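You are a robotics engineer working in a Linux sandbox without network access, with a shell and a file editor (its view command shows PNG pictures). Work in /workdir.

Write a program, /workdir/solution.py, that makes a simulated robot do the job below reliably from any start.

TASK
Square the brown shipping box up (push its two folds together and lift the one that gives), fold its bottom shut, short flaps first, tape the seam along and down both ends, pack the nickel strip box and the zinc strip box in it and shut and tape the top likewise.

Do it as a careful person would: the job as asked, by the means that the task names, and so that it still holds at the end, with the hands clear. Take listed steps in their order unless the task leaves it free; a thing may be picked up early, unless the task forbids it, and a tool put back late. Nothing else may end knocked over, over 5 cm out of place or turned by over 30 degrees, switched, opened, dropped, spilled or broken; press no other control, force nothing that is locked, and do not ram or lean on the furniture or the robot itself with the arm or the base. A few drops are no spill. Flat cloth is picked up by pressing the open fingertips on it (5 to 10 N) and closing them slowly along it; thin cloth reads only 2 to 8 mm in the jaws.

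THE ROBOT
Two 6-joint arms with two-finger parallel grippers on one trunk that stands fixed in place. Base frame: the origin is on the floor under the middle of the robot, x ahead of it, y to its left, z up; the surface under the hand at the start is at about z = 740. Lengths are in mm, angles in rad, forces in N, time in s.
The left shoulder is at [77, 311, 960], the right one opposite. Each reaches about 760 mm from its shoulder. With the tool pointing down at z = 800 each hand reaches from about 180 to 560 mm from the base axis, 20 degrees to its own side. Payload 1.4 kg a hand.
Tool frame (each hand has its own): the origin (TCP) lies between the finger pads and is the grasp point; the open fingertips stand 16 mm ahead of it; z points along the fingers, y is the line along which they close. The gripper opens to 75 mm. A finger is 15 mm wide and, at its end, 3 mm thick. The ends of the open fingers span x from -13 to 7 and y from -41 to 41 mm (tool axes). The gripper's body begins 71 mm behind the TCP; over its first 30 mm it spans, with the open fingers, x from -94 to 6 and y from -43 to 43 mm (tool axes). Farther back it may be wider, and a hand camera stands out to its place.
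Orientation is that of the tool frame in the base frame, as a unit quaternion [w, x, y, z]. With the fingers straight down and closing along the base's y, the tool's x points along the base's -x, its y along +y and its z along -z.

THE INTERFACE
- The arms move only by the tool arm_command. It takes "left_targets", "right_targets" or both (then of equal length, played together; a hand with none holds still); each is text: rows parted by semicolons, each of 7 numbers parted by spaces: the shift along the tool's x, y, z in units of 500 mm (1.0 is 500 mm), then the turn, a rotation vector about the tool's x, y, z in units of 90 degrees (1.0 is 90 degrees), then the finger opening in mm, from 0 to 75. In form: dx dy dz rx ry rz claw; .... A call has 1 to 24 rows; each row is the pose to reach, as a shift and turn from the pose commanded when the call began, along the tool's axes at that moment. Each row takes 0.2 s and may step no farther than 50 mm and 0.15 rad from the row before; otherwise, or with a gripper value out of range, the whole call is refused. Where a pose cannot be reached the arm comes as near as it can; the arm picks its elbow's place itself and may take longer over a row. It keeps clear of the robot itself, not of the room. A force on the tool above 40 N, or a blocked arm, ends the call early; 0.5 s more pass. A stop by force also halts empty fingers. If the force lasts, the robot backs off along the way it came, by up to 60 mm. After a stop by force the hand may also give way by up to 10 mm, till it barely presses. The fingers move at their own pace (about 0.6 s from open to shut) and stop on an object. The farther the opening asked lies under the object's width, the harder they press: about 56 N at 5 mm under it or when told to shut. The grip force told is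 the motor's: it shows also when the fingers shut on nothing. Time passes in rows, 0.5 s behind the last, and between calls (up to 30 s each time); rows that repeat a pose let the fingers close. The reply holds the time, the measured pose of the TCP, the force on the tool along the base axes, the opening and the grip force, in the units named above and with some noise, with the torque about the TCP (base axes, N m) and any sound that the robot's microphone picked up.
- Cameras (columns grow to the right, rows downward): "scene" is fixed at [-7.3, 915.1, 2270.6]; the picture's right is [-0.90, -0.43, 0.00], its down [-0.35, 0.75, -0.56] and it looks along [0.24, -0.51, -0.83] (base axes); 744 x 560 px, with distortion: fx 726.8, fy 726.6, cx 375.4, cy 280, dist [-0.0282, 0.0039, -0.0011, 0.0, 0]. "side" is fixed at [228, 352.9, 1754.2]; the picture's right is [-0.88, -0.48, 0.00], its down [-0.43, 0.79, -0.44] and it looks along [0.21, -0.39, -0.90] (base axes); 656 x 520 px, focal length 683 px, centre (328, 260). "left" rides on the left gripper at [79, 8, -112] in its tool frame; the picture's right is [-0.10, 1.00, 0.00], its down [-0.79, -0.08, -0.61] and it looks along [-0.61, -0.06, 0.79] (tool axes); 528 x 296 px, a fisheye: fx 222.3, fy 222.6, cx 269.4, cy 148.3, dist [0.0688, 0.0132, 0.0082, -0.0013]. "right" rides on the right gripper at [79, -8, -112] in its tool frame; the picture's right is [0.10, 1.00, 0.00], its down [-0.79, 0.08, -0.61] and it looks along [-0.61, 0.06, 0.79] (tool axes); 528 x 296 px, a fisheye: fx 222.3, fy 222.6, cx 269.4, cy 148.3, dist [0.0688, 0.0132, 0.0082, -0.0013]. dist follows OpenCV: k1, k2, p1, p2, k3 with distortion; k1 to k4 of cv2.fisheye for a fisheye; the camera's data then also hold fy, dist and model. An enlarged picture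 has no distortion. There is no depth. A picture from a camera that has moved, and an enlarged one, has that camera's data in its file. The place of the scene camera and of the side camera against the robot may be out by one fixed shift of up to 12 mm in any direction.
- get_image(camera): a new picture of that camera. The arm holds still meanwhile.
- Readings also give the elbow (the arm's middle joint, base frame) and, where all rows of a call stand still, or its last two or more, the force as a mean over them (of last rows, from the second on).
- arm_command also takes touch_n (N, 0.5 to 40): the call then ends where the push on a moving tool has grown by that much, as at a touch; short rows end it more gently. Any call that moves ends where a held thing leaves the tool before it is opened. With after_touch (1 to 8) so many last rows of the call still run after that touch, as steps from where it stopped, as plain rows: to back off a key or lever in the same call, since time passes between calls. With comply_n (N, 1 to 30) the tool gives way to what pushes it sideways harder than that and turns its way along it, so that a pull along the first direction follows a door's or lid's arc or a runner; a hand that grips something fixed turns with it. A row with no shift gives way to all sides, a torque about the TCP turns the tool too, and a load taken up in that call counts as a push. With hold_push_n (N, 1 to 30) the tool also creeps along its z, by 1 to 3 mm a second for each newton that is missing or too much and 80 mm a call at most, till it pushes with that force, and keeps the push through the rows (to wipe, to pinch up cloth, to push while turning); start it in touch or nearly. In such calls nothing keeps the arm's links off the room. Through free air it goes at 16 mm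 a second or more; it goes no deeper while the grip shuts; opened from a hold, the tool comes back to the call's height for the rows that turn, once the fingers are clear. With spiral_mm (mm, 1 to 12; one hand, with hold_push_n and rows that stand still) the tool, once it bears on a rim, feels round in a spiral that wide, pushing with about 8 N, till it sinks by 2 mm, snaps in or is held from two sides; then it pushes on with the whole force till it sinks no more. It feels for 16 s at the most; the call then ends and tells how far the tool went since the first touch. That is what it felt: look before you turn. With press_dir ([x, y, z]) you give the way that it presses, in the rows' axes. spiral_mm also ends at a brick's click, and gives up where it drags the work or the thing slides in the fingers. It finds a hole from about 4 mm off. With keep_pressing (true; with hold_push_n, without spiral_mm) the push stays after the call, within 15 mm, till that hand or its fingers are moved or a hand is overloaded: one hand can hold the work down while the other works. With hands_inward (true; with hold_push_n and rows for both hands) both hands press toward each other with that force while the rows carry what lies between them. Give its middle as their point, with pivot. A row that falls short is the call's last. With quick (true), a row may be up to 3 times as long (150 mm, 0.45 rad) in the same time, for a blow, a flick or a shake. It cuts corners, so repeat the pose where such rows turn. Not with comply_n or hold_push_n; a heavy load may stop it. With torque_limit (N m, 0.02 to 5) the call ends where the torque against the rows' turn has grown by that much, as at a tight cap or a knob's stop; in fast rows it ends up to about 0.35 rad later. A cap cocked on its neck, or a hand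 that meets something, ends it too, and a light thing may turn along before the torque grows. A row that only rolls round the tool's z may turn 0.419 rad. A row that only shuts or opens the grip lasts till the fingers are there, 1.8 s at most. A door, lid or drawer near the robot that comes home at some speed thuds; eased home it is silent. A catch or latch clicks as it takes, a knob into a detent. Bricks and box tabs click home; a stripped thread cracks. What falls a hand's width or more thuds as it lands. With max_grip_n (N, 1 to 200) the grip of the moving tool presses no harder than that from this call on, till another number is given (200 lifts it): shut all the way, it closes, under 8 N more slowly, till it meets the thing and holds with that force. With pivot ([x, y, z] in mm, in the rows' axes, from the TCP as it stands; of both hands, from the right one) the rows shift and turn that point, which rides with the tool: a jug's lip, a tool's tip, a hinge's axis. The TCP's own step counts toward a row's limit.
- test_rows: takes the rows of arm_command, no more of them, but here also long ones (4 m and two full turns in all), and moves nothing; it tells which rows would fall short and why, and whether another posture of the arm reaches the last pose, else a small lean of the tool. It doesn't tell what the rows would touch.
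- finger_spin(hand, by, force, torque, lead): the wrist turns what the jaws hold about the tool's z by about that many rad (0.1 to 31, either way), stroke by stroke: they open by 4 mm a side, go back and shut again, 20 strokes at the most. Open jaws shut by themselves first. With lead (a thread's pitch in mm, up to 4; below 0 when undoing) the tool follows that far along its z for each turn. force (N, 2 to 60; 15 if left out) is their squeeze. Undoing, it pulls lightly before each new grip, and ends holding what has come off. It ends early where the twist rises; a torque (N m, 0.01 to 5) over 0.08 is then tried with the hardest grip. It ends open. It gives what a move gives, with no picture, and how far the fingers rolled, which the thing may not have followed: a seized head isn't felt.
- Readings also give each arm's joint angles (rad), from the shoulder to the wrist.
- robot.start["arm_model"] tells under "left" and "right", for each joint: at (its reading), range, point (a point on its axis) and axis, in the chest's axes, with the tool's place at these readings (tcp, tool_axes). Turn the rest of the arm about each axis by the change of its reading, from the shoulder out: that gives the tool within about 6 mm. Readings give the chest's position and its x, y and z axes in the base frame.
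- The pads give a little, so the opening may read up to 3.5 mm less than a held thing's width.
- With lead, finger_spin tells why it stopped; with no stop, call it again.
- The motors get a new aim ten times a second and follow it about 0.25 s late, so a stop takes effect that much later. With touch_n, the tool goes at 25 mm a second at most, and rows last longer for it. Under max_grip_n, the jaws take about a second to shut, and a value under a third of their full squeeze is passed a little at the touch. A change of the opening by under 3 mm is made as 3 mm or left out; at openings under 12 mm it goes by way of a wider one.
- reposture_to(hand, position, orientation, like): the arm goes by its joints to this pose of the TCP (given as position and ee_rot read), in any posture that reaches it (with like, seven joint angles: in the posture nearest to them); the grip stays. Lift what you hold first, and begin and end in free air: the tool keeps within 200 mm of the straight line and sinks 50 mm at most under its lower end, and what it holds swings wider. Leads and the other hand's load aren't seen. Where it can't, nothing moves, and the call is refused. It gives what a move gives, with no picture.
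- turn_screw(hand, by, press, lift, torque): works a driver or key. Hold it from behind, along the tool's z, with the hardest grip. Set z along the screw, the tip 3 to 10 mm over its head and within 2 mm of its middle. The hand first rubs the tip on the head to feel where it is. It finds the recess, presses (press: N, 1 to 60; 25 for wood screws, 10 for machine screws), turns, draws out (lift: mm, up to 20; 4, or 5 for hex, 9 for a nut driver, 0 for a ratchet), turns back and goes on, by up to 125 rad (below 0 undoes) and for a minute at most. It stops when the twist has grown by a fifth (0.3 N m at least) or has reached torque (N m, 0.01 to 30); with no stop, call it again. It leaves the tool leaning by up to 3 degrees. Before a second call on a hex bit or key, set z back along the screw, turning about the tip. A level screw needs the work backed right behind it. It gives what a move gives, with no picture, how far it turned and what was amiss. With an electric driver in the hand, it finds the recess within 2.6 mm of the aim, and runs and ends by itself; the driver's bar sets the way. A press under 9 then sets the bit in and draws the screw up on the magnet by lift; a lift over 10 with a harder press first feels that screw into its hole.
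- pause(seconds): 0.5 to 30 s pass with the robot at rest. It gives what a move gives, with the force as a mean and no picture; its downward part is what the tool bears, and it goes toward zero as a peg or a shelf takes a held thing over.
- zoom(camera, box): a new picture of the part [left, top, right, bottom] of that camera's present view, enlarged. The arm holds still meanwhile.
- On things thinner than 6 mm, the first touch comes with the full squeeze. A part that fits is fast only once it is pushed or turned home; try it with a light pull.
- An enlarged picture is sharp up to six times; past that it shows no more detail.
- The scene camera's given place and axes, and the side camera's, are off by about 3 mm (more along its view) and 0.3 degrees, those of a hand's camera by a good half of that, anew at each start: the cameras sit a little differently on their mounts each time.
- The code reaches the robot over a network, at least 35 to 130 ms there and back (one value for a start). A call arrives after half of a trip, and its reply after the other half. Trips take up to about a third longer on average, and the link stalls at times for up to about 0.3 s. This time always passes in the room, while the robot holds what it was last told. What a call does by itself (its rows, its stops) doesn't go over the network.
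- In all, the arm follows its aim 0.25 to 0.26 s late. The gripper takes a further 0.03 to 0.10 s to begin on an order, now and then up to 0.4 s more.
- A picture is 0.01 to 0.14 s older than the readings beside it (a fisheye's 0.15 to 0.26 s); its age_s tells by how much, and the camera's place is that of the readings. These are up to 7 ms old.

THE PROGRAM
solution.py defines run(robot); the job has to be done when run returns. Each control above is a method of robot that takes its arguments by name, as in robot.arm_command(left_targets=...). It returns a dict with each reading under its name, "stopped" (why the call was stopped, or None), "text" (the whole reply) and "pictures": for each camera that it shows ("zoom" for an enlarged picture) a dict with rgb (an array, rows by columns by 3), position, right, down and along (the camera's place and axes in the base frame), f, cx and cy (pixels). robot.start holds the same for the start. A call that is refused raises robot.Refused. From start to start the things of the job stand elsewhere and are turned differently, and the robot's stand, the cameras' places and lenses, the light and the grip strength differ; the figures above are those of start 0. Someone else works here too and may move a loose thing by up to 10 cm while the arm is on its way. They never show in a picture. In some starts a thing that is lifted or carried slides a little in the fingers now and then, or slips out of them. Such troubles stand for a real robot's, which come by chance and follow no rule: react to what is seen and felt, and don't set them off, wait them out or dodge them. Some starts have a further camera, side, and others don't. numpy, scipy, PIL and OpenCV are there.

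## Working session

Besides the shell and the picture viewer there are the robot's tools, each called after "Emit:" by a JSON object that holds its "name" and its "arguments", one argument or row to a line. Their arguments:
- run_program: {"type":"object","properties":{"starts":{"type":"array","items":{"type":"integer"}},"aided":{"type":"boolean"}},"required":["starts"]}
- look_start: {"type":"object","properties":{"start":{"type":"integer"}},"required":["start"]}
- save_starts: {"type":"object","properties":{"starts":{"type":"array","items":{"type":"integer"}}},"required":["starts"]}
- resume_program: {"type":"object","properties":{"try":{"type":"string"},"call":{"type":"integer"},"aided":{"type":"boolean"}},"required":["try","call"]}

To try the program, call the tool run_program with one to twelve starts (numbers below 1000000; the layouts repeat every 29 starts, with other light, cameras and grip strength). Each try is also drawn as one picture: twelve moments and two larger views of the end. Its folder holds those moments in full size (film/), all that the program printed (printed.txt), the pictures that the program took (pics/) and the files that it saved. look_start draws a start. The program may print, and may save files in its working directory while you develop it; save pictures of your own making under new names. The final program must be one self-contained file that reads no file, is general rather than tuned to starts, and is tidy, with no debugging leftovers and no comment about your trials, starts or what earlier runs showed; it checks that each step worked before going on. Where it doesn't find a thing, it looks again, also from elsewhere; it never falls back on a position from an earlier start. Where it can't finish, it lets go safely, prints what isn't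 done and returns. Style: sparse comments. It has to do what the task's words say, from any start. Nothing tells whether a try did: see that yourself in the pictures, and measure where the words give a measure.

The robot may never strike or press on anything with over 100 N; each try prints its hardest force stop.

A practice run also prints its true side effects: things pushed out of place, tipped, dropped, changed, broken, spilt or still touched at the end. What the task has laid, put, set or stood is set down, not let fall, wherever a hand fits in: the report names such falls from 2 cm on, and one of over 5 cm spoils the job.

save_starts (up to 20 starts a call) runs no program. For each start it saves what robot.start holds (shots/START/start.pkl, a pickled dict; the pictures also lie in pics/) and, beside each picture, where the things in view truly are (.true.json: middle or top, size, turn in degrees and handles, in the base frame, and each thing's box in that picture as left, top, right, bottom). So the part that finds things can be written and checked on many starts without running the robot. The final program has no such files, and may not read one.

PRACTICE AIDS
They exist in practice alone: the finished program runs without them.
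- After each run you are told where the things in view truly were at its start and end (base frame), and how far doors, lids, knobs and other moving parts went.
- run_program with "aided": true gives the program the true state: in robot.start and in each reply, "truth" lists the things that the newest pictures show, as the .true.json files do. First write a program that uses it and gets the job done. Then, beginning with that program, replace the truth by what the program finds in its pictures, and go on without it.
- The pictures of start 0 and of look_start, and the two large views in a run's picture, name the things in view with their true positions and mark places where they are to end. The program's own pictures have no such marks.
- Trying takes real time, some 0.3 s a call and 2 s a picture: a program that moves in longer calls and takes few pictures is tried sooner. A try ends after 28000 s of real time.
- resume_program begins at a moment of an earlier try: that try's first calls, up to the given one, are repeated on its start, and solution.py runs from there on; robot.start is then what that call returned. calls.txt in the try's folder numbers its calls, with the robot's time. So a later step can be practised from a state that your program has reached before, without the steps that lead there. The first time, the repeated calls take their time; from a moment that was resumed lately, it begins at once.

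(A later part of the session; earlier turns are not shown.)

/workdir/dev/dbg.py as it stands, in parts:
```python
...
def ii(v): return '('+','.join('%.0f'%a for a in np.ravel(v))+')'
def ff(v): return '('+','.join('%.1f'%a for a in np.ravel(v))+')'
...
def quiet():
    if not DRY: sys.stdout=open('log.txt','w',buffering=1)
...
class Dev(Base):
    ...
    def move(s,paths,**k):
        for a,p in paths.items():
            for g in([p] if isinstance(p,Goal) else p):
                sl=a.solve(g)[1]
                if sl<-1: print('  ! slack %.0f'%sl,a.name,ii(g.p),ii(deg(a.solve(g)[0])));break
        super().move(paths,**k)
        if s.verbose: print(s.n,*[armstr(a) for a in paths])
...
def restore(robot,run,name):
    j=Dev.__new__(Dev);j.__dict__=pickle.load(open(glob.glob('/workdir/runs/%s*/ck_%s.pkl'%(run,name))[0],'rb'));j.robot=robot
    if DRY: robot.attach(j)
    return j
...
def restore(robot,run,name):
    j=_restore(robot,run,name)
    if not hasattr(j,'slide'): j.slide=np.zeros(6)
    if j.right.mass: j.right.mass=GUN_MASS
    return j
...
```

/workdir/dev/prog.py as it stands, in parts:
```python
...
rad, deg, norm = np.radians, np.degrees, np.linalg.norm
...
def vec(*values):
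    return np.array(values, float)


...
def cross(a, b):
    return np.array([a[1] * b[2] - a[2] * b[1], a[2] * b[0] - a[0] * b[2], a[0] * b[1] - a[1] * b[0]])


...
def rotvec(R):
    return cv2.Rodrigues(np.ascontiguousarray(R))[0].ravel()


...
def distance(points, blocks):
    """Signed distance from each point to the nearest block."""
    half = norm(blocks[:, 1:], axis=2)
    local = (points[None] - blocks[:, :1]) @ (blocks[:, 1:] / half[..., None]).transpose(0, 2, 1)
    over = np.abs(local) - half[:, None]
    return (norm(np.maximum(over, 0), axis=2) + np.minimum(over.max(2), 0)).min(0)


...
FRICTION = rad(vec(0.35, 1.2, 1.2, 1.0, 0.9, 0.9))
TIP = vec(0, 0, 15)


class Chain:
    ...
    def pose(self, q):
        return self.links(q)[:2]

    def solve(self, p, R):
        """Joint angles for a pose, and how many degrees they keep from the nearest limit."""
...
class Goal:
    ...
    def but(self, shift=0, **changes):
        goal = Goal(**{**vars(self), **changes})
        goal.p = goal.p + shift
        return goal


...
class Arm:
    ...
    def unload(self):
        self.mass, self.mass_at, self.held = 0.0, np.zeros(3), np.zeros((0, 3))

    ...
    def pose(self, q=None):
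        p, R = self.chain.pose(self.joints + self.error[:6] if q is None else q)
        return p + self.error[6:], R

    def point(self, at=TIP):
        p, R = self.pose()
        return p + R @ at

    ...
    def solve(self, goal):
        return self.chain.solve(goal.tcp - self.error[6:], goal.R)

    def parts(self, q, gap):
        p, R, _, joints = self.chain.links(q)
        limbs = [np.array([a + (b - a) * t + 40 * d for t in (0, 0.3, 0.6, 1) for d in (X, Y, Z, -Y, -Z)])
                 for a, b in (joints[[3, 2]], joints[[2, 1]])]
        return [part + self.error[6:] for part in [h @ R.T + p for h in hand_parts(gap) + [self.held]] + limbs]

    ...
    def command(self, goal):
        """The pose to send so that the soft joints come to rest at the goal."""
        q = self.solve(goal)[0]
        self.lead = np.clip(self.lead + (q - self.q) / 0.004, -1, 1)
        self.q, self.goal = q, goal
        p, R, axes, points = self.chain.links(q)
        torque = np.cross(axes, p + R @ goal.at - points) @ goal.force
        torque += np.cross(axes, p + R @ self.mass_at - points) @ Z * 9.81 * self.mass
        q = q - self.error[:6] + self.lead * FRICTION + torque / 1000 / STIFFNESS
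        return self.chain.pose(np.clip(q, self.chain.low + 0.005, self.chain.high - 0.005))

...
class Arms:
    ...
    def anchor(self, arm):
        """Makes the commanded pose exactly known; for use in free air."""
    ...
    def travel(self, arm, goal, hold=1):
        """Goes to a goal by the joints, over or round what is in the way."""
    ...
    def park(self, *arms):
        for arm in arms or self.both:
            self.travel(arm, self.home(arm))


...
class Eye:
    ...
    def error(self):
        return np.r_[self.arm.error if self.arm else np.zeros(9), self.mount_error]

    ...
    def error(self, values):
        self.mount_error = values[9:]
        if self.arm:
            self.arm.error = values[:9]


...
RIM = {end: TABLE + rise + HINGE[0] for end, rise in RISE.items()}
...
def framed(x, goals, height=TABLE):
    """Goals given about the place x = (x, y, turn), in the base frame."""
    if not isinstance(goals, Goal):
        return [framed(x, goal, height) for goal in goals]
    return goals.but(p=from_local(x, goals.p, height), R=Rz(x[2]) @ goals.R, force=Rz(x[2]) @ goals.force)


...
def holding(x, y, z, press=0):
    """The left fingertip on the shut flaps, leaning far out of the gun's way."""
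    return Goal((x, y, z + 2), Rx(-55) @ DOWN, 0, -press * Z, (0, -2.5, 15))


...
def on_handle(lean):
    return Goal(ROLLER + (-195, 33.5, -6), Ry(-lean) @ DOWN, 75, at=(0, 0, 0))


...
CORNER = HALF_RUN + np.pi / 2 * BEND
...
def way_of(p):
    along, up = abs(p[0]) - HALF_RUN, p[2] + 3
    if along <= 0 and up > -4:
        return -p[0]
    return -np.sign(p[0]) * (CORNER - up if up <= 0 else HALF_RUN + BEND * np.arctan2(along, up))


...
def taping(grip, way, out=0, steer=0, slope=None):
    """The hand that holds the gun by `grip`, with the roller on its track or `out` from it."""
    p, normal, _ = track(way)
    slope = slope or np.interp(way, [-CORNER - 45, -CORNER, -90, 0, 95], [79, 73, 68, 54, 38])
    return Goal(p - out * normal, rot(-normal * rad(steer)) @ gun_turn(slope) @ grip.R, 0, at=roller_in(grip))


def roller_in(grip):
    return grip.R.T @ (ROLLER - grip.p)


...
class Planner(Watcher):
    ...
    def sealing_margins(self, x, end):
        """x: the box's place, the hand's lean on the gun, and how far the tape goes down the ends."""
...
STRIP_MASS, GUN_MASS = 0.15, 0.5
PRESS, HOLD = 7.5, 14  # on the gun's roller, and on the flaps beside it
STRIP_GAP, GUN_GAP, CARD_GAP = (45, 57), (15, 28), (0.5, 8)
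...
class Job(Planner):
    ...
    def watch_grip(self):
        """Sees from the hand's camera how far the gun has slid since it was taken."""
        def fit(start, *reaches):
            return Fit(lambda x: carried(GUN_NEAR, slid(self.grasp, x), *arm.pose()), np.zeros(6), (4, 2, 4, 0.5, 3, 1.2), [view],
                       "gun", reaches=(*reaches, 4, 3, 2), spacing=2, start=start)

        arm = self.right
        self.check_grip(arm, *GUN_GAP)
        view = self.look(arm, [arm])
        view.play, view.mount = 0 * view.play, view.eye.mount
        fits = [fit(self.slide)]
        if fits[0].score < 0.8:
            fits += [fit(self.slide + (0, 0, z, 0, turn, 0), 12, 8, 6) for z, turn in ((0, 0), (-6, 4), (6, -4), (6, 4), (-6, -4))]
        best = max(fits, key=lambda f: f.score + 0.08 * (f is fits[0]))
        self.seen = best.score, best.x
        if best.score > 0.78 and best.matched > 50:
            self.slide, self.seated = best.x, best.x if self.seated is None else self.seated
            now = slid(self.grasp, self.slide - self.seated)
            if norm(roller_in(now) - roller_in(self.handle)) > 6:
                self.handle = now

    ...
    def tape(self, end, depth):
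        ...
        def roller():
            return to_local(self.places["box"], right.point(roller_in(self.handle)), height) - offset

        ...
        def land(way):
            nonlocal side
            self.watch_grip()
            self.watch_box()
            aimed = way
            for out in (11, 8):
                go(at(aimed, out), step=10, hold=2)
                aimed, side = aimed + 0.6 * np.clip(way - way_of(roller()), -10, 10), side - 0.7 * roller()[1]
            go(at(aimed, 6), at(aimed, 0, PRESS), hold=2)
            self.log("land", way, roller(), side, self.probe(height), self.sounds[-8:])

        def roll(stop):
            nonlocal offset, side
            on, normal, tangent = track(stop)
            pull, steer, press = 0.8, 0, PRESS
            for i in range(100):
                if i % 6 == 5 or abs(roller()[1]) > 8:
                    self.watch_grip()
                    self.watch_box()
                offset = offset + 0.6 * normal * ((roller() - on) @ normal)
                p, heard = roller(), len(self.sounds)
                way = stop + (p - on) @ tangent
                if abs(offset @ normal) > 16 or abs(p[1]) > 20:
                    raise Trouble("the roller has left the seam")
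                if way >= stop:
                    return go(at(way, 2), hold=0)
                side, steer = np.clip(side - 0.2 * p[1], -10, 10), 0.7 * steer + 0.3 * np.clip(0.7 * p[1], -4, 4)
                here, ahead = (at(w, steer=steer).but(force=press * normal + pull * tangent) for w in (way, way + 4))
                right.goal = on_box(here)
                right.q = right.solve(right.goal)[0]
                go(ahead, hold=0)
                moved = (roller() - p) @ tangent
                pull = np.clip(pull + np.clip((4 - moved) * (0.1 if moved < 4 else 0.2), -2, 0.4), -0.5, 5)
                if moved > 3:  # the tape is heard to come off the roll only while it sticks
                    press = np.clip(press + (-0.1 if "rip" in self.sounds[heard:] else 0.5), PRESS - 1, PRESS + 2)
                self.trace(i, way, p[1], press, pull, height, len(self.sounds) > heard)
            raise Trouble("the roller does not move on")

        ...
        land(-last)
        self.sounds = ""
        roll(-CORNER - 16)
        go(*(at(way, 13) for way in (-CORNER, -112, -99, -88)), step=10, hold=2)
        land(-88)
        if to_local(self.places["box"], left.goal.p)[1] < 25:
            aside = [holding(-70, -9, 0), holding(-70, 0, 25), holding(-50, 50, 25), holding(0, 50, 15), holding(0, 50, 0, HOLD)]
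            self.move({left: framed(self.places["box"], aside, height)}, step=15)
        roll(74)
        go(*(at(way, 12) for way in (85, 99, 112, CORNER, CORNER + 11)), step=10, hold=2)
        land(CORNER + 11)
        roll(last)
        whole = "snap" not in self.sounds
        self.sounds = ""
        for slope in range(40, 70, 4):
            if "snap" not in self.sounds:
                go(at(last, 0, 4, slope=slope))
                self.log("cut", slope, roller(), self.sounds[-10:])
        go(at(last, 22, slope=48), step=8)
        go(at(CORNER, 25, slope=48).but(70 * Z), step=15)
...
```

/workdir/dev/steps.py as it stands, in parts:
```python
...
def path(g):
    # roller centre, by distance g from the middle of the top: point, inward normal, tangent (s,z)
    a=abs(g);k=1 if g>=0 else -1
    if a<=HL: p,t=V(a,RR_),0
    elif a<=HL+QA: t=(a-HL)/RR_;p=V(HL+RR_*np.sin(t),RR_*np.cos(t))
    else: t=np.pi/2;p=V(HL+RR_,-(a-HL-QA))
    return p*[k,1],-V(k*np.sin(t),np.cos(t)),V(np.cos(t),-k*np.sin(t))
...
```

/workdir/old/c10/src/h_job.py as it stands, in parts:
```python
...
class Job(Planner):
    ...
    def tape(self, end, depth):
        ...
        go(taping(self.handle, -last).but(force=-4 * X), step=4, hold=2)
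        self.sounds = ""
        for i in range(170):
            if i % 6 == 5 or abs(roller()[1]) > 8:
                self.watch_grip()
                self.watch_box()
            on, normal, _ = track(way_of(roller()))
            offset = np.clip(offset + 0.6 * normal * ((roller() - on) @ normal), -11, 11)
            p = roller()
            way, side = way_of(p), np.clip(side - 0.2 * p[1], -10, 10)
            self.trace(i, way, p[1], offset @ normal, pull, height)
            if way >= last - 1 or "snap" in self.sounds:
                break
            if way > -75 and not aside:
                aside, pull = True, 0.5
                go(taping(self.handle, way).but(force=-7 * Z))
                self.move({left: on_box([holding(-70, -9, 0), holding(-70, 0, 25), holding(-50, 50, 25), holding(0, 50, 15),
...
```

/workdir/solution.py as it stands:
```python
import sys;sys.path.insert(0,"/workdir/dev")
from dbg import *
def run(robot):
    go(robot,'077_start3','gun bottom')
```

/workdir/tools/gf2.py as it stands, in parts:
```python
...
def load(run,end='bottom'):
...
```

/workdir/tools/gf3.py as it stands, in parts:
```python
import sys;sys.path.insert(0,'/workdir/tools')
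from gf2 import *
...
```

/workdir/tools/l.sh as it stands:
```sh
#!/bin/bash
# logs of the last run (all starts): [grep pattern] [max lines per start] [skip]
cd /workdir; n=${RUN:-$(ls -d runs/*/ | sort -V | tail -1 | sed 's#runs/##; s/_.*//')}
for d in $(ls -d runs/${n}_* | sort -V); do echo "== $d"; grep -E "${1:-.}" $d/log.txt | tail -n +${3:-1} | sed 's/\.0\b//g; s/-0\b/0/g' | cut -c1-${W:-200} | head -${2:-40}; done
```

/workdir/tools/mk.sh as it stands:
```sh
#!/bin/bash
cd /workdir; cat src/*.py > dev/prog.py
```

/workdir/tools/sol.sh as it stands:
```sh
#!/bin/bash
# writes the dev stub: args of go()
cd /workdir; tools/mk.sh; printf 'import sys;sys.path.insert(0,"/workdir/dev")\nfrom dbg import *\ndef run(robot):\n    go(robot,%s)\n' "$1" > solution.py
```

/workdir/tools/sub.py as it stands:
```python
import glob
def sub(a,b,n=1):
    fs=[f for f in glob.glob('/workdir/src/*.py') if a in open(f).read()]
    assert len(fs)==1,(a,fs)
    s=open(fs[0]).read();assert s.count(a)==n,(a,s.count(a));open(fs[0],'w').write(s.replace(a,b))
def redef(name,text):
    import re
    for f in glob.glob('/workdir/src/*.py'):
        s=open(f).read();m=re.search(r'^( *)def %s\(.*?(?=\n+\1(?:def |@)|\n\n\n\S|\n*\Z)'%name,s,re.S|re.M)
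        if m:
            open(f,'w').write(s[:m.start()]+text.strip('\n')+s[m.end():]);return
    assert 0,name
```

```bash
cd /workdir; cat > /tmp/t.py <<'EOF'
import sys;sys.path.insert(0,'/workdir/dev')
from dbg import *
j=Dev.__new__(Dev);j.__dict__=pickle.load(open('/workdir/runs/084_start3/ck_fail.pkl','rb'));L=j.left
print(deg(L.joints),L.point())
for nm,x,H,pos,F in(('top',vec(441,-183,1),RIM['top'],(-70,-9),(0,0,-14)),('top',vec(441,-183,1),RIM['top'],(-70,-9),(0,0,-9)),('bot',vec(396,-169,-4),RIM['bottom'],(-70,-9),(4.5,0,-14)),('bot',vec(396,-169,-4),RIM['bottom'],(0,50),(-5.7,0,-14))):
    g=framed(x,holding(*pos,0),H).but(force=F);L.q=L.solve(g)[0];L.lead*=0;p,R=L.command(g);p0,R0=L.chain.pose(L.q-L.error[:6]);q=L.chain.solve(p,R)[0]
    print(nm,F,ii(deg(L.q)),L.solve(g)[1].round(),ii(p-p0),'%.0f'%norm(p-p0),'%.2f'%norm(rotvec(R@R0.T)),ff(deg(q-L.q+L.error[:6])))
EOF
python3 /tmp/t.py; grep -h "blocked" runs/*/log.txt | cut -c1-150 | sort | uniq -c | head; sed -n '383,392p' runs/084_start3/calls.txt; tail -5 runs/084_start3/calls.txt
```

```text
[45.09 49.9  87.61 -7.79 54.77 63.88] [ 371.92 -203.02  839.35]
top (0, 0, -14) (44,50,88,-3,55,61) 41.0 (-28,51,-98) 114 0.34 (0.0,5.4,3.4,10.3,7.7,-2.9)
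top (0, 0, -9) (44,50,88,-3,55,61) 41.0 (-16,30,-65) 73 0.22 (0.0,3.5,2.2,6.6,4.9,-1.9)
bot (4.5, 0, -14) (46,36,95,5,52,57) 49.0 (11,45,-90) 101 0.32 (-1.5,4.9,2.8,6.7,12.2,-2.9)
bot (-5.7, 0, -14) (35,41,85,18,45,46) 38.0 (-49,30,-84) 102 0.33 (1.7,5.1,4.0,11.0,5.4,-2.9)
      1 158  l p(358,-145,912) e(-38,-64,-88) eR(26,-14,-22) f(1,-1,22) gap0 q(52,50,51,56,83,28) r p(306,-313,996) e(-88,-109,-3) eR(-34,1,1) f(-0,-0,-1) gap
      1 21  l p(345,111,751) e(-5,3,-3) eR(1,2,1) f(0,33,6) gap0 q(11,43,122,3,42,17) r p(346,-247,757) e(-4,6,1) eR(1,0,0) f(1,-31,-1) gap0 q(-4,36,119,28,64
      1 28  l p(342,118,752) e(-8,-0,-1) eR(-0,2,0) f(0,1,1) gap0 q(11,41,122,7,46,16) r p(349,-199,800) e(-1,7,2) eR(2,1,0) f(0,-1,0) gap75 q(5,29,117,33,63,
      1 28  l p(346,118,752) e(-4,-1,-1) eR(-0,1,0) f(-0,2,-1) gap0 q(11,41,122,7,46,16) r p(349,-190,789) e(-1,9,0) eR(2,1,-0) f(0,-3,-0) gap75 q(13,29,115,3
      1 28  l p(354,118,750) e(4,-2,-1) eR(-0,-0,0) f(0,1,1) gap0 q(8,46,120,2,35,13) r p(346,-200,801) e(-4,6,3) eR(1,2,0) f(1,-4,-1) gap75 q(5,29,117,34,64,
      1 603 **  stopped in row 8 (left hand): the arm was blocked; the commanded pose is now the measured one
      1 TROUBLE long top a move was stopped: stopped in row 8 (left hand): the arm was blocked; the commanded pose is now the measured one T front(439,-110,78
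383 653.5 s arm_command
384 654.5 s arm_command
385 655.5 s arm_command
386 656.9 s arm_command
387 659.4 s arm_command
388 661.9 s arm_command
389 666.9 s arm_command
390 669.5 s arm_command
391 670.6 s arm_command
392 672.4 s arm_command
599 1085.4 s arm_command
600 1115.9 s pause
601 1119.5 s arm_command
602 1122.0 s arm_command
603 1124.7 s arm_command
```

View /workdir/runs/084_start3/film.png

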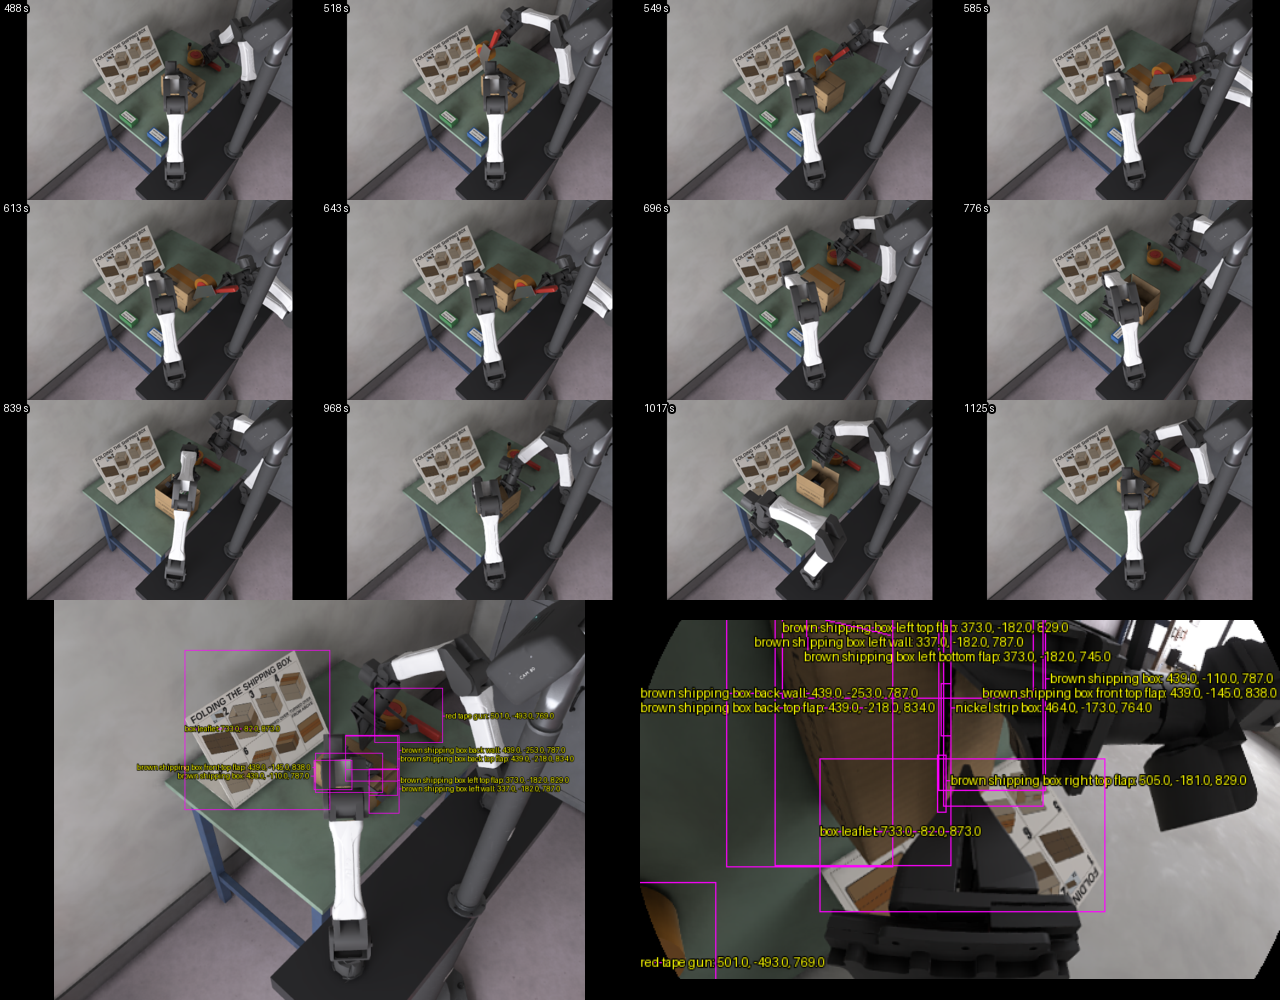

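```bash
cd /workdir; cat > /tmp/e.py <<'EOF'
import sys;sys.path.insert(0,'/workdir/tools')
from sub import *
sub("""        q = q - self.error[:6] + self.lead * FRICTION + torque / 1000 / STIFFNESS
""","""        give = self.lead * FRICTION + torque / 1000 / STIFFNESS
        q = q - self.error[:6] + give / max(1, norm(give @ np.cross(axes, p - points)) / BLOCKED)
""")
sub("TIP = vec(0, 0, 15)\n","TIP = vec(0, 0, 15)\nBLOCKED = 105  # a command farther than this from the tool would stop the arm\n")
sub("PRESS, HOLD = 7.5, 14","PRESS, HOLD = 7.5, 13")
sub("pull, steer, press = 0.8, 0, PRESS","pull, steer = 0.8, 0")
sub("p, heard = roller(), len(self.sounds)","p = roller()")
sub("force=press * normal + pull * tangent","force=PRESS * normal + pull * tangent")
sub("""                if moved > 3:  # the tape is heard to come off the roll only while it sticks
                    press = np.clip(press + (-0.1 if "rip" in self.sounds[heard:] else 0.5), PRESS - 1, PRESS + 2)
                self.trace(i, way, p[1], press, pull, height, len(self.sounds) > heard)
""","""                self.trace(i, way, p[1], self.sounds.count("rip"), pull, height, True)
""")
sub("if way >= stop:","if way >= stop or pull > 3 and way > CORNER + 22:")
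EOF
python3 /tmp/e.py; tools/sol.sh "'084_start3','short top'"
```

```text
(no output)
```

Emit:
{"name": "resume_program", "arguments": {
  "try": "084_start3",
  "call": 545,
  "aided": true
}}

```text
start 3: the program ran to its end; ended at 1224 s after 166 calls; force stops 0; side effects: ct carton front top is still touched; ct gun is still touched; picture: runs/085_start3/film.png
truly, at the start (base frame, mm): brown shipping box middle [379.0, -132.0, 742.0], turned -3.0 degrees; nickel strip box middle [305.0, 58.0, 758.0], turned -115.0 degrees; brown shipping box inside top [377.0, -171.0, 813.0], turned -3.0 degrees; zinc strip box middle [501.0, 96.0, 758.0], turned 38.0 degrees; brown shipping box left bottom flap middle [345.0, -207.0, 748.0], turned to 0.0 degrees (shut 90.0, open 0.0); brown shipping box left wall middle [349.0, -130.0, 748.0], turned to 2.0 degrees (shut 90.0, open 0.0); brown shipping box front bottom flap middle [375.0, -213.0, 742.0], turned to 0.0 degrees (shut 90.0, open 0.0); brown shipping box left top flap middle [353.0, -53.0, 748.0], turned to 0.0 degrees (shut 90.0, open 0.0); brown shipping box front top flap middle [383.0, -50.0, 742.0], turned to 0.0 degrees (shut 90.0, open 0.0); brown shipping box back wall middle [518.0, -139.0, 751.0], turned to 178.0 degrees (shut 90.0, open 0.0); brown shipping box back bottom flap middle [514.0, -220.0, 751.0], turned to 0.0 degrees (shut 90.0, open 0.0); brown shipping box back top flap middle [523.0, -57.0, 751.0], turned to 0.0 degrees (shut 90.0, open 0.0); brown shipping box right top flap middle [552.0, -63.0, 744.0], turned to -0.0 degrees (shut 90.0, open 0.0); box leaflet middle [733.0, -82.0, 873.0], turned -90.0 degrees; red tape gun middle [496.0, -489.0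, 769.0], turned -3.0 degrees
truly, at the end (base frame, mm): brown shipping box middle [439.0, -106.0, 787.0], turned 1.0 degrees; nickel strip box middle [473.0, -170.0, 765.0], turned 91.0 degrees; zinc strip box middle [417.0, -176.0, 764.0], turned -89.0 degrees; brown shipping box front top flap middle [439.0, -142.0, 833.0], turned to 90.2 degrees (shut 90.0, open 0.0); red tape gun middle [296.0, -199.0, 992.0], turned -2.0 degrees; brown shipping box left top flap middle [373.0, -179.0, 829.0], turned to 89.9 degrees (shut 90.0, open 0.0); brown shipping box right top flap middle [506.0, -177.0, 829.0], turned to 89.9 degrees (shut 90.0, open 0.0); brown shipping box back top flap middle [440.0, -214.0, 833.0], turned to 90.2 degrees (shut 90.0, open 0.0); brown shipping box front bottom flap middle [439.0, -142.0, 742.0], turned to 90.0 degrees (shut 90.0, open 0.0); brown shipping box left wall middle [338.0, -179.0, 787.0], turned to 89.9 degrees (shut 90.0, open 0.0); brown shipping box right wall middle [541.0, -177.0, 787.0], turned to 89.9 degrees (shut 90.0, open 0.0); brown shipping box left bottom flap middle [373.0, -179.0, 745.0], turned to 89.7 degrees (shut 90.0, open 0.0); brown shipping box right bottom flap middle [506.0, -177.0, 745.0], turned to 89.7 degrees (shut 90.0, open 0.0); brown shipping box back bottom flap middle [440.0, -214.0, 742.0], turned to 90.0 degrees (shut 90.0, open 0.0); brown shipping box back wall middle [440.0, -250.0, 787.0], turned to 90.1 degrees (shut 90.0, open 0.0); box leaflet middle [733.0, -82.0, 873.0], turned -90.0 degrees
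truly, parts that move: brown shipping box left bottom flap turns from 90 (shut) to 0 (open) degrees: 0 at the start, 0 to 90.2 on the way, 89.7 at the end; brown shipping box left wall turns from 90 (shut) to 0 (open) degrees: 2 at the start, 2 to 89.9 on the way, 89.9 at the end; brown shipping box front bottom flap turns from 90 (shut) to 0 (open) degrees: 0 at the start, 0 to 90.4 on the way, 90 at the end; brown shipping box left top flap turns from 90 (shut) to 0 (open) degrees: 0 at the start, 0 to 129.4 on the way, 89.9 at the end; brown shipping box front top flap turns from 90 (shut) to 0 (open) degrees: 0 at the start, -2.3 to 90.3 on the way, 90.2 at the end; brown shipping box back wall turns from 90 (shut) to 0 (open) degrees: 178 at the start, 90.1 to 178 on the way, 90.1 at the end; brown shipping box back bottom flap turns from 90 (shut) to 0 (open) degrees: 0 at the start, 0 to 90.4 on the way, 90 at the end; brown shipping box back top flap turns from 90 (shut) to 0 (open) degrees: 0 at the start, -1.4 to 90.3 on the way, 90.2 at the end
```

```bash
cd /workdir; W=170 tools/l.sh . 190 | grep -vE "^[0-9]+ (confirm|swing|nickel|zinc|gun|box|shift) |^  +T "
```

```text
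== runs/085_start3
552 place top (439.4,-180.1,0.1,22.1,37.9) -138 3.1
568 place top (439.4,-180.1,0.1,22.1,37.9) -7.5 3.1
584 place top (439.4,-180.1,0.1,22.1,37.9) 4.3 3.1
591 long (55.3,-58.7)
598 waited 24 (44.2,-45.3)
600 shut (-2.6,17.4,0.4) (-5.3,-15.7,1)
603 held (-69.7,-15.2,-1.2)
CHECKPOINT long top 603
610 at gun (-1.1,-1,2.1)
612 seated [1.00 (1,-1.3,-1.7,0.1,1,0.6)]
CHECKPOINT gun top 613
622 land -163.6 (107.7,1.9,-40.7) -2.06 true(115,5,-42) err(-7,-4,1) raw(-4,1,4) box(-1,2,0) seen 0.9 (4.4,-1.5,0.2,0.3) snaprip
630 -163/2 -164/3 -164/3 -163/2 -162/2 -161/3 P1/2.8 true(116,6,-38) err(-9,-4,1) raw(-6,0,5) box(-2,2,0) seen 1 (4.9,-2.2,0.2,0.5)
644 land -88 (83.4,0.8,11.3) -3.6 true(81,3,14) err(-6,-4,-3) raw(-3,0,1) box(-2,2,0) seen 1 (4.2,-2.1,0,0.6) riprip
653 -83/0 -74/2 -72/0 -73/0 -72/0 -71/0 P2/1.2 true(68,8,14) err(-7,-8,-3) raw(-5,-4,1) box(-2,1,0) seen 1 (4.6,-2.9,0.6,0.7)
661 -69/0 -65/0 -59/0 -54/1 -50/0 -46/0 P4/0.6 true(40,8,14) err(-6,-8,-3) raw(-4,-4,1) box(-2,1,0) seen 1 (4.4,-2.8,0.6,0.7)
669 -42/0 -37/-1 -34/-1 -31/-1 -28/-1 -26/-1 P5/0.7 true(18,8,13) err(-5,-8,-3) raw(-4,-4,1) box(-2,1,0) seen 0.9 (4.3,-2.2,-1.1,0.5)
677 -21/-1 -16/-1 -12/-1 -8/-1 -4/-1 1/-1 P7/0.4 true(-6,6,14) err(-7,-8,-4) raw(-5,-3,0) box(-3,1,1) seen 0.8 (4.7,-2,0.9,0.5)
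685 5/-2 8/-1 13/-1 15/-1 18/-1 21/-1 P8/0.7 true(-26,7,14) err(-8,-7,-4) raw(-6,-3,0) box(-2,1,1) seen 0.8 (4.2,-1.8,0.8,0.5)
693 25/0 29/0 31/0 33/-1 36/0 40/-1 P9/0.8 true(-46,8,14) err(-8,-7,-5) raw(-8,-2,0) box(-2,0,0) seen 0.9 (4.5,-1.9,0.6,0.6)
701 46/1 50/1 54/0 58/0 63/0 68/0 P11/0.5 true(-73,8,13) err(-7,-9,-5) raw(-6,-5,0) box(-2,0,0) seen 1 (4.7,-2.5,0.6,0.7)
704 ** 'right hand out of reach, approached as far as the arm can' row 7 (row 7: the arm would meet the robot's body; short by 9 mm and 0.017 rad)
709 ** snap 
709 land 136.7 (-23.1,-34,66.8) -4.6 true(-29,-25,63) err(-3,-9,-2) raw(-4,-5,3) box(-2,1,0) seen 0.9 (4.5,-2.8,0.3,0.7) pripsnap
TROUBLE tape top the roller has left the seam T front(439,-106,787) yaw 1 tilt 90 shear 90 B 90/90/90/90 T 90/90/90/90
CHECKPOINT fail 711
```

```bash
cd /workdir; cat > /tmp/t.py <<'EOF'
import sys;sys.path.insert(0,'/workdir/dev')
from dbg import *
j=Dev.__new__(Dev);j.__dict__=pickle.load(open('/workdir/runs/085_start3/ck_fail.pkl','rb'));R=j.right
x=j.places['box'];print(x,j.sites['top'],j.leaflet,j.bounds,R.error[6:],deg(R.error[:6]))
for way,out,sl in((99,12,None),(112,12,None),(CORNER,12,None),(CORNER+11,12,None),(CORNER+11,7,None),(CORNER+18,7,None),(CORNER+18,7,42),(CORNER+38,0,None),(CORNER+38,5,48),(CORNER+38,22,48),(-CORNER-38,11,None),(-CORNER,15,None)):
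    g=framed(x,taping(j.handle,way,out,slope=sl).but((-8,-4,-5)),RIM['top']);R.lead*=0;q,s=R.solve(g);R.q=q;p,Rr=R.command(g);qc=R.chain.solve(p,Rr)[0]
    P=R.parts(qc,R.gap);sh=np.array(j.obstacles['shelf'])
    print('%.0f'%way,out,sl,ii(deg(q)),'slack %.0f'%s,'tcp',ii(g.tcp),'cmd',ii(p),[int(distance(a-R.error[6:],sh).min()) for a in P])
print([np.round(m) for m in j.sealing_margins(np.r_[x,j.sites['top'][3:]],'top')])
EOF
python3 /tmp/t.py
```

```text
[ 442.11 -178.41    0.88] [ 439.35 -180.08    0.1    22.11   37.89] [645. -90.   0.] [[ 230 -655]
 [ 890  200]] [-5.87 -1.32  1.57] [-0.31  0.01  0.17 -1.71 -0.87 -0.92]
99 12 None (-21,-15,150,64,13,16) slack 11 tcp (200,-180,1003) cmd (210,-178,1018) [96, 137, 81, 138, 86, 111, 161, 24]
112 12 None (-24,-13,153,71,14,3) slack 12 tcp (180,-180,995) cmd (191,-178,1008) [75, 117, 61, 130, 69, 88, 143, 24]
126 12 None (-26,-8,157,68,16,-3) slack 14 tcp (171,-180,974) cmd (182,-179,986) [52, 94, 40, 109, 45, 70, 118, 24]
137 12 None (-26,-5,158,64,16,-3) slack 14 tcp (171,-180,963) cmd (182,-179,975) [44, 85, 30, 98, 35, 65, 108, 24]
137 7 None (-25,-5,158,62,15,0) slack 13 tcp (176,-180,963) cmd (187,-179,975) [49, 89, 32, 97, 38, 69, 111, 24]
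144 7 None (-25,-3,159,59,15,0) slack 13 tcp (176,-180,956) cmd (187,-179,968) [45, 84, 26, 90, 32, 63, 105, 24]
144 7 42 (-23,-6,156,58,15,11) slack 13 tcp (187,-180,965) cmd (198,-178,978) [56, 96, 40, 104, 45, 76, 121, 24]
164 0 None (-23,2,160,48,14,5) slack 12 tcp (183,-180,936) cmd (194,-179,948) [36, 73, 15, 70, 17, 57, 91, 24]
164 5 48 (-19,-4,155,49,16,25) slack 14 tcp (206,-180,957) cmd (216,-178,971) [66, 104, 44, 103, 49, 83, 125, 24]
164 22 48 (-22,-4,156,55,17,16) slack 15 tcp (189,-180,957) cmd (200,-178,970) [49, 89, 33, 103, 38, 69, 116, 24]
-164 11 None (-5,61,45,76,20,74) slack 6 tcp (554,-175,988) cmd (558,-170,1018) [382, 427, 372, 401, 381, 381, 216, 24]
-126 15 None (-5,52,53,73,20,73) slack 11 tcp (540,-175,1025) cmd (543,-170,1054) [380, 425, 370, 399, 378, 379, 227, 24]
[np.float64(144.0), np.float64(18.0), np.float64(42.0), array([  9.,  27.,  37.,  29.,  24.,  25.,  20.,  21.,  44.,  74., 111.,  42.,  62.,  67.,  16.,  21.]), array([ 79.,  66., 116.,  91.]), array([ 90.,  62., 166.,  92.]), array([36., 86., 38., 15.])]
```

```bash
cd /workdir; cat > /tmp/e.py <<'EOF'
import sys;sys.path.insert(0,'/workdir/tools')
from sub import *
sub("""            for out in (11, 8):
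                go(at(aimed, out), step=10, hold=2)
                aimed, side = aimed + 0.6 * np.clip(way - way_of(roller()), -10, 10), side - 0.7 * roller()[1]
            go(at(aimed, 6), at(aimed, 0, PRESS), hold=2)
""","""            for out, press in ((9, 0), (7, 0), (0, 2), (0, 4.5), (0, PRESS)):
                go(at(aimed, out, press), step=10, hold=1)
                self.log("  ", roller())
                aimed += 0.6 * np.clip(way - way_of(roller()), -10, 10)
                side -= 0.7 * roller()[1] * (press == 0)
""")
sub("""        roll(74)
        go(*(at(way, 12) for way in (85, 99, 112, CORNER, CORNER + 11)), step=10, hold=2)
        land(CORNER + 11)
""","""        roll(82)
        go(*(at(way, 9) for way in (90, 99, 112, CORNER, CORNER + 15)), step=10, hold=2)
        land(CORNER + 15)
""")
sub("""            if norm(roller_in(now) - roller_in(self.handle)) > 6:
""","""            if norm(self.grasp.R @ (roller_in(now) - roller_in(self.handle)) / (10, 10, 5.5)) > 1:
""")
EOF
python3 /tmp/e.py; tools/sol.sh "'085_start3','gun top'"
```

```text
(no output)
```

Emit:
{"name": "resume_program", "arguments": {
  "try": "085_start3",
  "call": 613,
  "aided": true
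}}

```text
start 3: the program ran to its end; ended at 1230 s after 115 calls; force stops 0; side effects: ct carton front top is still touched; ct gun is still touched; picture: runs/086_start3/film.png
truly, at the start (base frame, mm): brown shipping box middle [379.0, -132.0, 742.0], turned -3.0 degrees; nickel strip box middle [305.0, 58.0, 758.0], turned -115.0 degrees; brown shipping box inside top [377.0, -171.0, 813.0], turned -3.0 degrees; zinc strip box middle [501.0, 96.0, 758.0], turned 38.0 degrees; brown shipping box left bottom flap middle [345.0, -207.0, 748.0], turned to 0.0 degrees (shut 90.0, open 0.0); brown shipping box left wall middle [349.0, -130.0, 748.0], turned to 2.0 degrees (shut 90.0, open 0.0); brown shipping box front bottom flap middle [375.0, -213.0, 742.0], turned to 0.0 degrees (shut 90.0, open 0.0); brown shipping box left top flap middle [353.0, -53.0, 748.0], turned to 0.0 degrees (shut 90.0, open 0.0); brown shipping box front top flap middle [383.0, -50.0, 742.0], turned to 0.0 degrees (shut 90.0, open 0.0); brown shipping box back wall middle [518.0, -139.0, 751.0], turned to 178.0 degrees (shut 90.0, open 0.0); brown shipping box back bottom flap middle [514.0, -220.0, 751.0], turned to 0.0 degrees (shut 90.0, open 0.0); brown shipping box back top flap middle [523.0, -57.0, 751.0], turned to 0.0 degrees (shut 90.0, open 0.0); brown shipping box right top flap middle [552.0, -63.0, 744.0], turned to -0.0 degrees (shut 90.0, open 0.0); box leaflet middle [733.0, -82.0, 873.0], turned -90.0 degrees; red tape gun middle [496.0, -489.0, 769.0], turned -3.0 degrees
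truly, at the end (base frame, mm): brown shipping box middle [439.0, -106.0, 787.0], turned 1.0 degrees; nickel strip box middle [473.0, -170.0, 765.0], turned 91.0 degrees; zinc strip box middle [417.0, -176.0, 764.0], turned -89.0 degrees; brown shipping box front top flap middle [439.0, -142.0, 833.0], turned to 90.3 degrees (shut 90.0, open 0.0); red tape gun middle [288.0, -174.0, 1012.0], turned 5.0 degrees; brown shipping box left top flap middle [373.0, -179.0, 829.0], turned to 90.0 degrees (shut 90.0, open 0.0); brown shipping box right top flap middle [506.0, -177.0, 829.0], turned to 90.0 degrees (shut 90.0, open 0.0); brown shipping box back top flap middle [440.0, -214.0, 833.0], turned to 90.2 degrees (shut 90.0, open 0.0); brown shipping box front bottom flap middle [439.0, -142.0, 742.0], turned to 90.0 degrees (shut 90.0, open 0.0); brown shipping box left wall middle [338.0, -179.0, 787.0], turned to 89.9 degrees (shut 90.0, open 0.0); brown shipping box right wall middle [541.0, -177.0, 787.0], turned to 89.9 degrees (shut 90.0, open 0.0); brown shipping box right bottom flap middle [506.0, -177.0, 745.0], turned to 89.7 degrees (shut 90.0, open 0.0); brown shipping box back bottom flap middle [440.0, -214.0, 742.0], turned to 90.0 degrees (shut 90.0, open 0.0); brown shipping box back wall middle [440.0, -250.0, 787.0], turned to 90.1 degrees (shut 90.0, open 0.0); box leaflet middle [733.0, -82.0, 873.0], turned -90.0 degrees
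truly, parts that move: brown shipping box left bottom flap turns from 90 (shut) to 0 (open) degrees: 0 at the start, 0 to 0 on the way, 0 at the end; brown shipping box left wall turns from 90 (shut) to 0 (open) degrees: 2 at the start, 2 to 89.9 on the way, 89.9 at the end; brown shipping box front bottom flap turns from 90 (shut) to 0 (open) degrees: 0 at the start, 0 to 90 on the way, 90 at the end; brown shipping box left top flap turns from 90 (shut) to 0 (open) degrees: 0 at the start, 0 to 90 on the way, 90 at the end; brown shipping box front top flap turns from 90 (shut) to 0 (open) degrees: 0 at the start, -0.4 to 90.3 on the way, 90.3 at the end; brown shipping box back wall turns from 90 (shut) to 0 (open) degrees: 178 at the start, 90.1 to 178 on the way, 90.1 at the end; brown shipping box back bottom flap turns from 90 (shut) to 0 (open) degrees: 0 at the start, 0 to 90 on the way, 90 at the end; brown shipping box back top flap turns from 90 (shut) to 0 (open) degrees: 0 at the start, -0.6 to 90.3 on the way, 90.2 at the end
```

```bash
cd /workdir; W=170 tools/l.sh . 190 | grep -vE "^[0-9]+ (confirm|swing|nickel|zinc|gun|box|shift) |^  +T "
```

```text
== runs/086_start3
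620    (127.1,1.8,-35.1)
621    (121,2.6,-39.2)
622    (113.3,-2.4,-40.8)
623    (112.2,-1.2,-42.4)
624    (110.8,0.4,-42.1)
624 land -163.6 (110.8,0.4,-42.1) -3 true(116,-2,-43) err(-5,2,1) raw(-5,2,1) box(-1,2,0) seen 1 (3.5,-2.3,0.3,0.3) snaprip
632 -165/0 -159/0 -159/1 -160/1 -159/1 -158/1 P1/2.3 true(114,-2,-36) err(-4,2,1) raw(-4,2,1) box(-2,2,0) seen 1 (2.6,-2.5,0.2,0.1)
640 -158/0 -157/0 -155/2 -149/4 -143/3 -142/2 P2/2.4 true(116,2,-17) err(-6,0,1) raw(-6,0,1) box(-1,2,0) seen 1 (4.4,-3.3,0.7,0)
645    (88.1,-3.4,21.4)
646    (89.6,0.5,22.2)
647    (89.5,0.6,17.3)
648    (87,0.7,13.6)
649    (86,-1,12)
649 land -88 (86,-1,12) -3.2 true(83,-1,13) err(-2,0,-1) raw(-2,0,-1) box(-2,2,0) seen 1 (4.2,-3.4,0.6,0) ipriprip
658 -87/-2 -81/0 -77/-1 -75/-2 -74/-2 -72/-2 P4/1.3 true(66,0,13) err(-3,-1,-2) raw(-3,-1,-2) box(-2,1,0) seen 1 (4.1,-4.1,0.1,0.4)
666 -69/-1 -66/-1 -60/0 -53/1 -50/1 -49/1 P5/1.1 true(46,3,14) err(-4,-2,-2) raw(-4,-2,-2) box(-2,1,0) seen 1 (4.1,-3.9,0.1,0.4)
674 -48/1 -48/1 -46/1 -42/1 -38/1 -33/1 P6/0.2 true(20,5,14) err(-3,-3,-2) raw(-3,-3,-2) box(-2,1,0) seen 1 (4.5,-4.1,0,0.5)
682 -22/2 -17/0 -13/-1 -12/-1 -10/-1 -7/-1 P7/0.6 true(1,2,14) err(-3,-3,-2) raw(-3,-3,-2) box(-3,1,0) seen 1 (5.2,-4.1,0.3,0.5)
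690 -4/-1 0/-1 3/-1 7/-1 12/-1 17/0 P9/0.3 true(-23,2,14) err(-3,-3,-2) raw(-3,-3,-2) box(-2,1,1) seen 1 (4.3,-3.7,0.3,0.6)
698 21/-1 25/-1 28/-1 31/-1 35/-1 39/-1 P10/0.5 true(-43,2,13) err(-4,-3,-2) raw(-4,-3,-2) box(-2,0,0) seen 1 (4.2,-3.2,0.3,0.5)
706 41/-2 43/-1 48/1 51/0 57/1 62/1 P12/0.1 true(-68,4,14) err(-4,-4,-2) raw(-4,-4,-2) box(-2,0,0) seen 1 (4.3,-3.6,0.3,0.6)
715 ** 'right hand out of reach, approached as far as the arm can' row 5 (row 5: the arm would meet the robot's body; short by 3 mm and 0.017 rad)
718 ** 'right hand out of reach, approached as far as the arm can' row 1 (row 1: the arm would meet the robot's body; short by 13 mm and 0.017 rad)
718    (-110.7,7.9,8.7)
719 ** 'right hand out of reach, approached as far as the arm can' row 1 (row 1: the arm would meet the robot's body; short by 9 mm and 0.017 rad)
719    (-110.7,7.9,8.7)
720 ** 'right hand out of reach, approached as far as the arm can' row 1 (row 1: the arm would meet the robot's body; short by 13 mm and 0.07 rad)
720    (-110.7,7.9,8.7)
721 ** 'right hand out of reach, approached as far as the arm can' row 1 (row 1: the arm would meet the robot's body; short by 8 mm and 0.07 rad)
721    (-111.5,8,7.8)
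722 ** 'right hand out of reach, approached as far as the arm can' row 1 (row 1: the arm would meet the robot's body; short by 7 mm and 0.07 rad)
722    (-111.6,8,7.6)
722 land 140.7 (-111.6,8,7.6) -11 true(-120,7,12) err(3,1,-7) raw(-2,-6,-2) box(-2,1,0) seen 0.9 (7.7,-4.8,2,0.2) ipriprip
TROUBLE tape top the roller has left the seam T front(439,-106,787) yaw 1 tilt 90 shear 90 B 90/90/90/90 T 90/90/90/90
CHECKPOINT fail 728
```

```bash
cd /workdir; cat > solution.py <<'EOF'
import sys;sys.path.insert(0,"/workdir/dev")
from dbg import *
def run(robot):
    quiet();j=restore(robot,'085_start3','gun top');L,R=j.both;x=j.places['box']
    j.travel(R,framed(x,taping(j.handle,40,90,slope=42),RIM['top']),hold=2)
    j.move({L:[L.goal.but(force=0*Z),L.goal.but(60*Z+60*Y,force=0*Z)]});j.park(L)
    R.unload();j.move({R:R.goal.but()});j.anchor(R)
    rs=np.random.RandomState(0);D=[];p0,R0=R.sent
    while len(D)<900:
        b=rs.uniform((385,-230,-12),(465,-30,25));g=on_handle(rs.uniform(8,34));H=RIM['top'] if rs.rand()<.65 else RIM['bottom']
        go=framed(b,taping(g,rs.uniform(85,172),rs.uniform(-5,15),slope=rs.uniform(35,50)),H);q,s=R.chain.solve(go.tcp,go.R)
        if s<1: continue
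        p,Rr=R.chain.pose(q);r=robot.test_rows(right_targets=' '.join('%.5f'%v for v in np.r_[R0.T@(p-p0)/500,rotvec(R0.T@Rr)/(np.pi/2),0]))
        D.append((q,r['text']))
    pickle.dump((D,R.gap),open('tr.pkl','wb'))
    for q,t in D[:8]: print(ii(deg(q)),t[:300])
EOF
```

```text
(no output)
```

Emit:
{"name": "resume_program", "arguments": {
  "try": "085_start3",
  "call": 613,
  "aided": true
}}

```text
start 3: the program ran to its end; ended at 1191 s after 905 calls; force stops 0; side effects: ct gun is still touched; picture: runs/087_start3/film.png
truly, at the start (base frame, mm): brown shipping box middle [379.0, -132.0, 742.0], turned -3.0 degrees; nickel strip box middle [305.0, 58.0, 758.0], turned -115.0 degrees; brown shipping box inside top [377.0, -171.0, 813.0], turned -3.0 degrees; zinc strip box middle [501.0, 96.0, 758.0], turned 38.0 degrees; brown shipping box left bottom flap middle [345.0, -207.0, 748.0], turned to 0.0 degrees (shut 90.0, open 0.0); brown shipping box left wall middle [349.0, -130.0, 748.0], turned to 2.0 degrees (shut 90.0, open 0.0); brown shipping box front bottom flap middle [375.0, -213.0, 742.0], turned to 0.0 degrees (shut 90.0, open 0.0); brown shipping box left top flap middle [353.0, -53.0, 748.0], turned to 0.0 degrees (shut 90.0, open 0.0); brown shipping box front top flap middle [383.0, -50.0, 742.0], turned to 0.0 degrees (shut 90.0, open 0.0); brown shipping box back wall middle [518.0, -139.0, 751.0], turned to 178.0 degrees (shut 90.0, open 0.0); brown shipping box back bottom flap middle [514.0, -220.0, 751.0], turned to 0.0 degrees (shut 90.0, open 0.0); brown shipping box back top flap middle [523.0, -57.0, 751.0], turned to 0.0 degrees (shut 90.0, open 0.0); brown shipping box right top flap middle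 [552.0, -63.0, 744.0], turned to -0.0 degrees (shut 90.0, open 0.0); box leaflet middle [733.0, -82.0, 873.0], turned -90.0 degrees; red tape gun middle [496.0, -489.0, 769.0], turned -3.0 degrees
truly, at the end (base frame, mm): brown shipping box middle [443.0, -95.0, 787.0], turned -5.0 degrees; zinc strip box middle [413.0, -162.0, 764.0], turned -95.0 degrees; red tape gun middle [321.0, -185.0, 1042.0], turned -4.0 degrees; brown shipping box left top flap middle [371.0, -161.0, 831.0], turned to 87.0 degrees (shut 90.0, open 0.0); brown shipping box back top flap middle [433.0, -210.0, 855.0], turned to 52.5 degrees (shut 90.0, open 0.0); brown shipping box front top flap middle [441.0, -119.0, 859.0], turned to 42.3 degrees (shut 90.0, open 0.0); brown shipping box left wall middle [335.0, -158.0, 787.0], turned to 89.9 degrees (shut 90.0, open 0.0); brown shipping box back wall middle [430.0, -238.0, 787.0], turned to 90.1 degrees (shut 90.0, open 0.0); brown shipping box right top flap middle [503.0, -173.0, 831.0], turned to 86.9 degrees (shut 90.0, open 0.0)
truly, parts that move: brown shipping box left bottom flap turns from 90 (shut) to 0 (open) degrees: 0 at the start, 0 to 0 on the way, 0 at the end; brown shipping box left wall turns from 90 (shut) to 0 (open) degrees: 2 at the start, 2 to 89.9 on the way, 89.9 at the end; brown shipping box front bottom flap turns from 90 (shut) to 0 (open) degrees: 0 at the start, 0 to 0 on the way, 0 at the end; brown shipping box left top flap turns from 90 (shut) to 0 (open) degrees: 0 at the start, 0 to 90 on the way, 87 at the end; brown shipping box front top flap turns from 90 (shut) to 0 (open) degrees: 0 at the start, 0 to 83.6 on the way, 42.3 at the end; brown shipping box back wall turns from 90 (shut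) to 0 (open) degrees: 178 at the start, 90.1 to 178 on the way, 90.1 at the end; brown shipping box back bottom flap turns from 90 (shut) to 0 (open) degrees: 0 at the start, 0 to 90 on the way, 90 at the end; brown shipping box back top flap turns from 90 (shut) to 0 (open) degrees: 0 at the start, 0 to 90.3 on the way, 52.5 at the end
```

```bash
cd /workdir; W=330 tools/l.sh . 20
```

```text
== runs/087_start3
(3,-22,159,18,18,72) every row is in reach
(-25,28,133,80,27,-30) right hand would fall short: row 1 (row 1: the arm would meet the robot's body; short by 46 mm and 0.105 rad; no clear posture reaches the last pose from here; it does with the tool turned by [0.209, 0.035, 0.14] rad about the base axes)
(4,-42,150,50,24,66) every row is in reach
(-8,-14,160,40,17,39) every row is in reach
(-3,-17,132,73,14,38) every row is in reach
(-22,-8,138,82,23,2) every row is in reach
(13,-8,172,-30,8,86) every row is in reach
(-2,-34,147,36,17,68) every row is in reach
```

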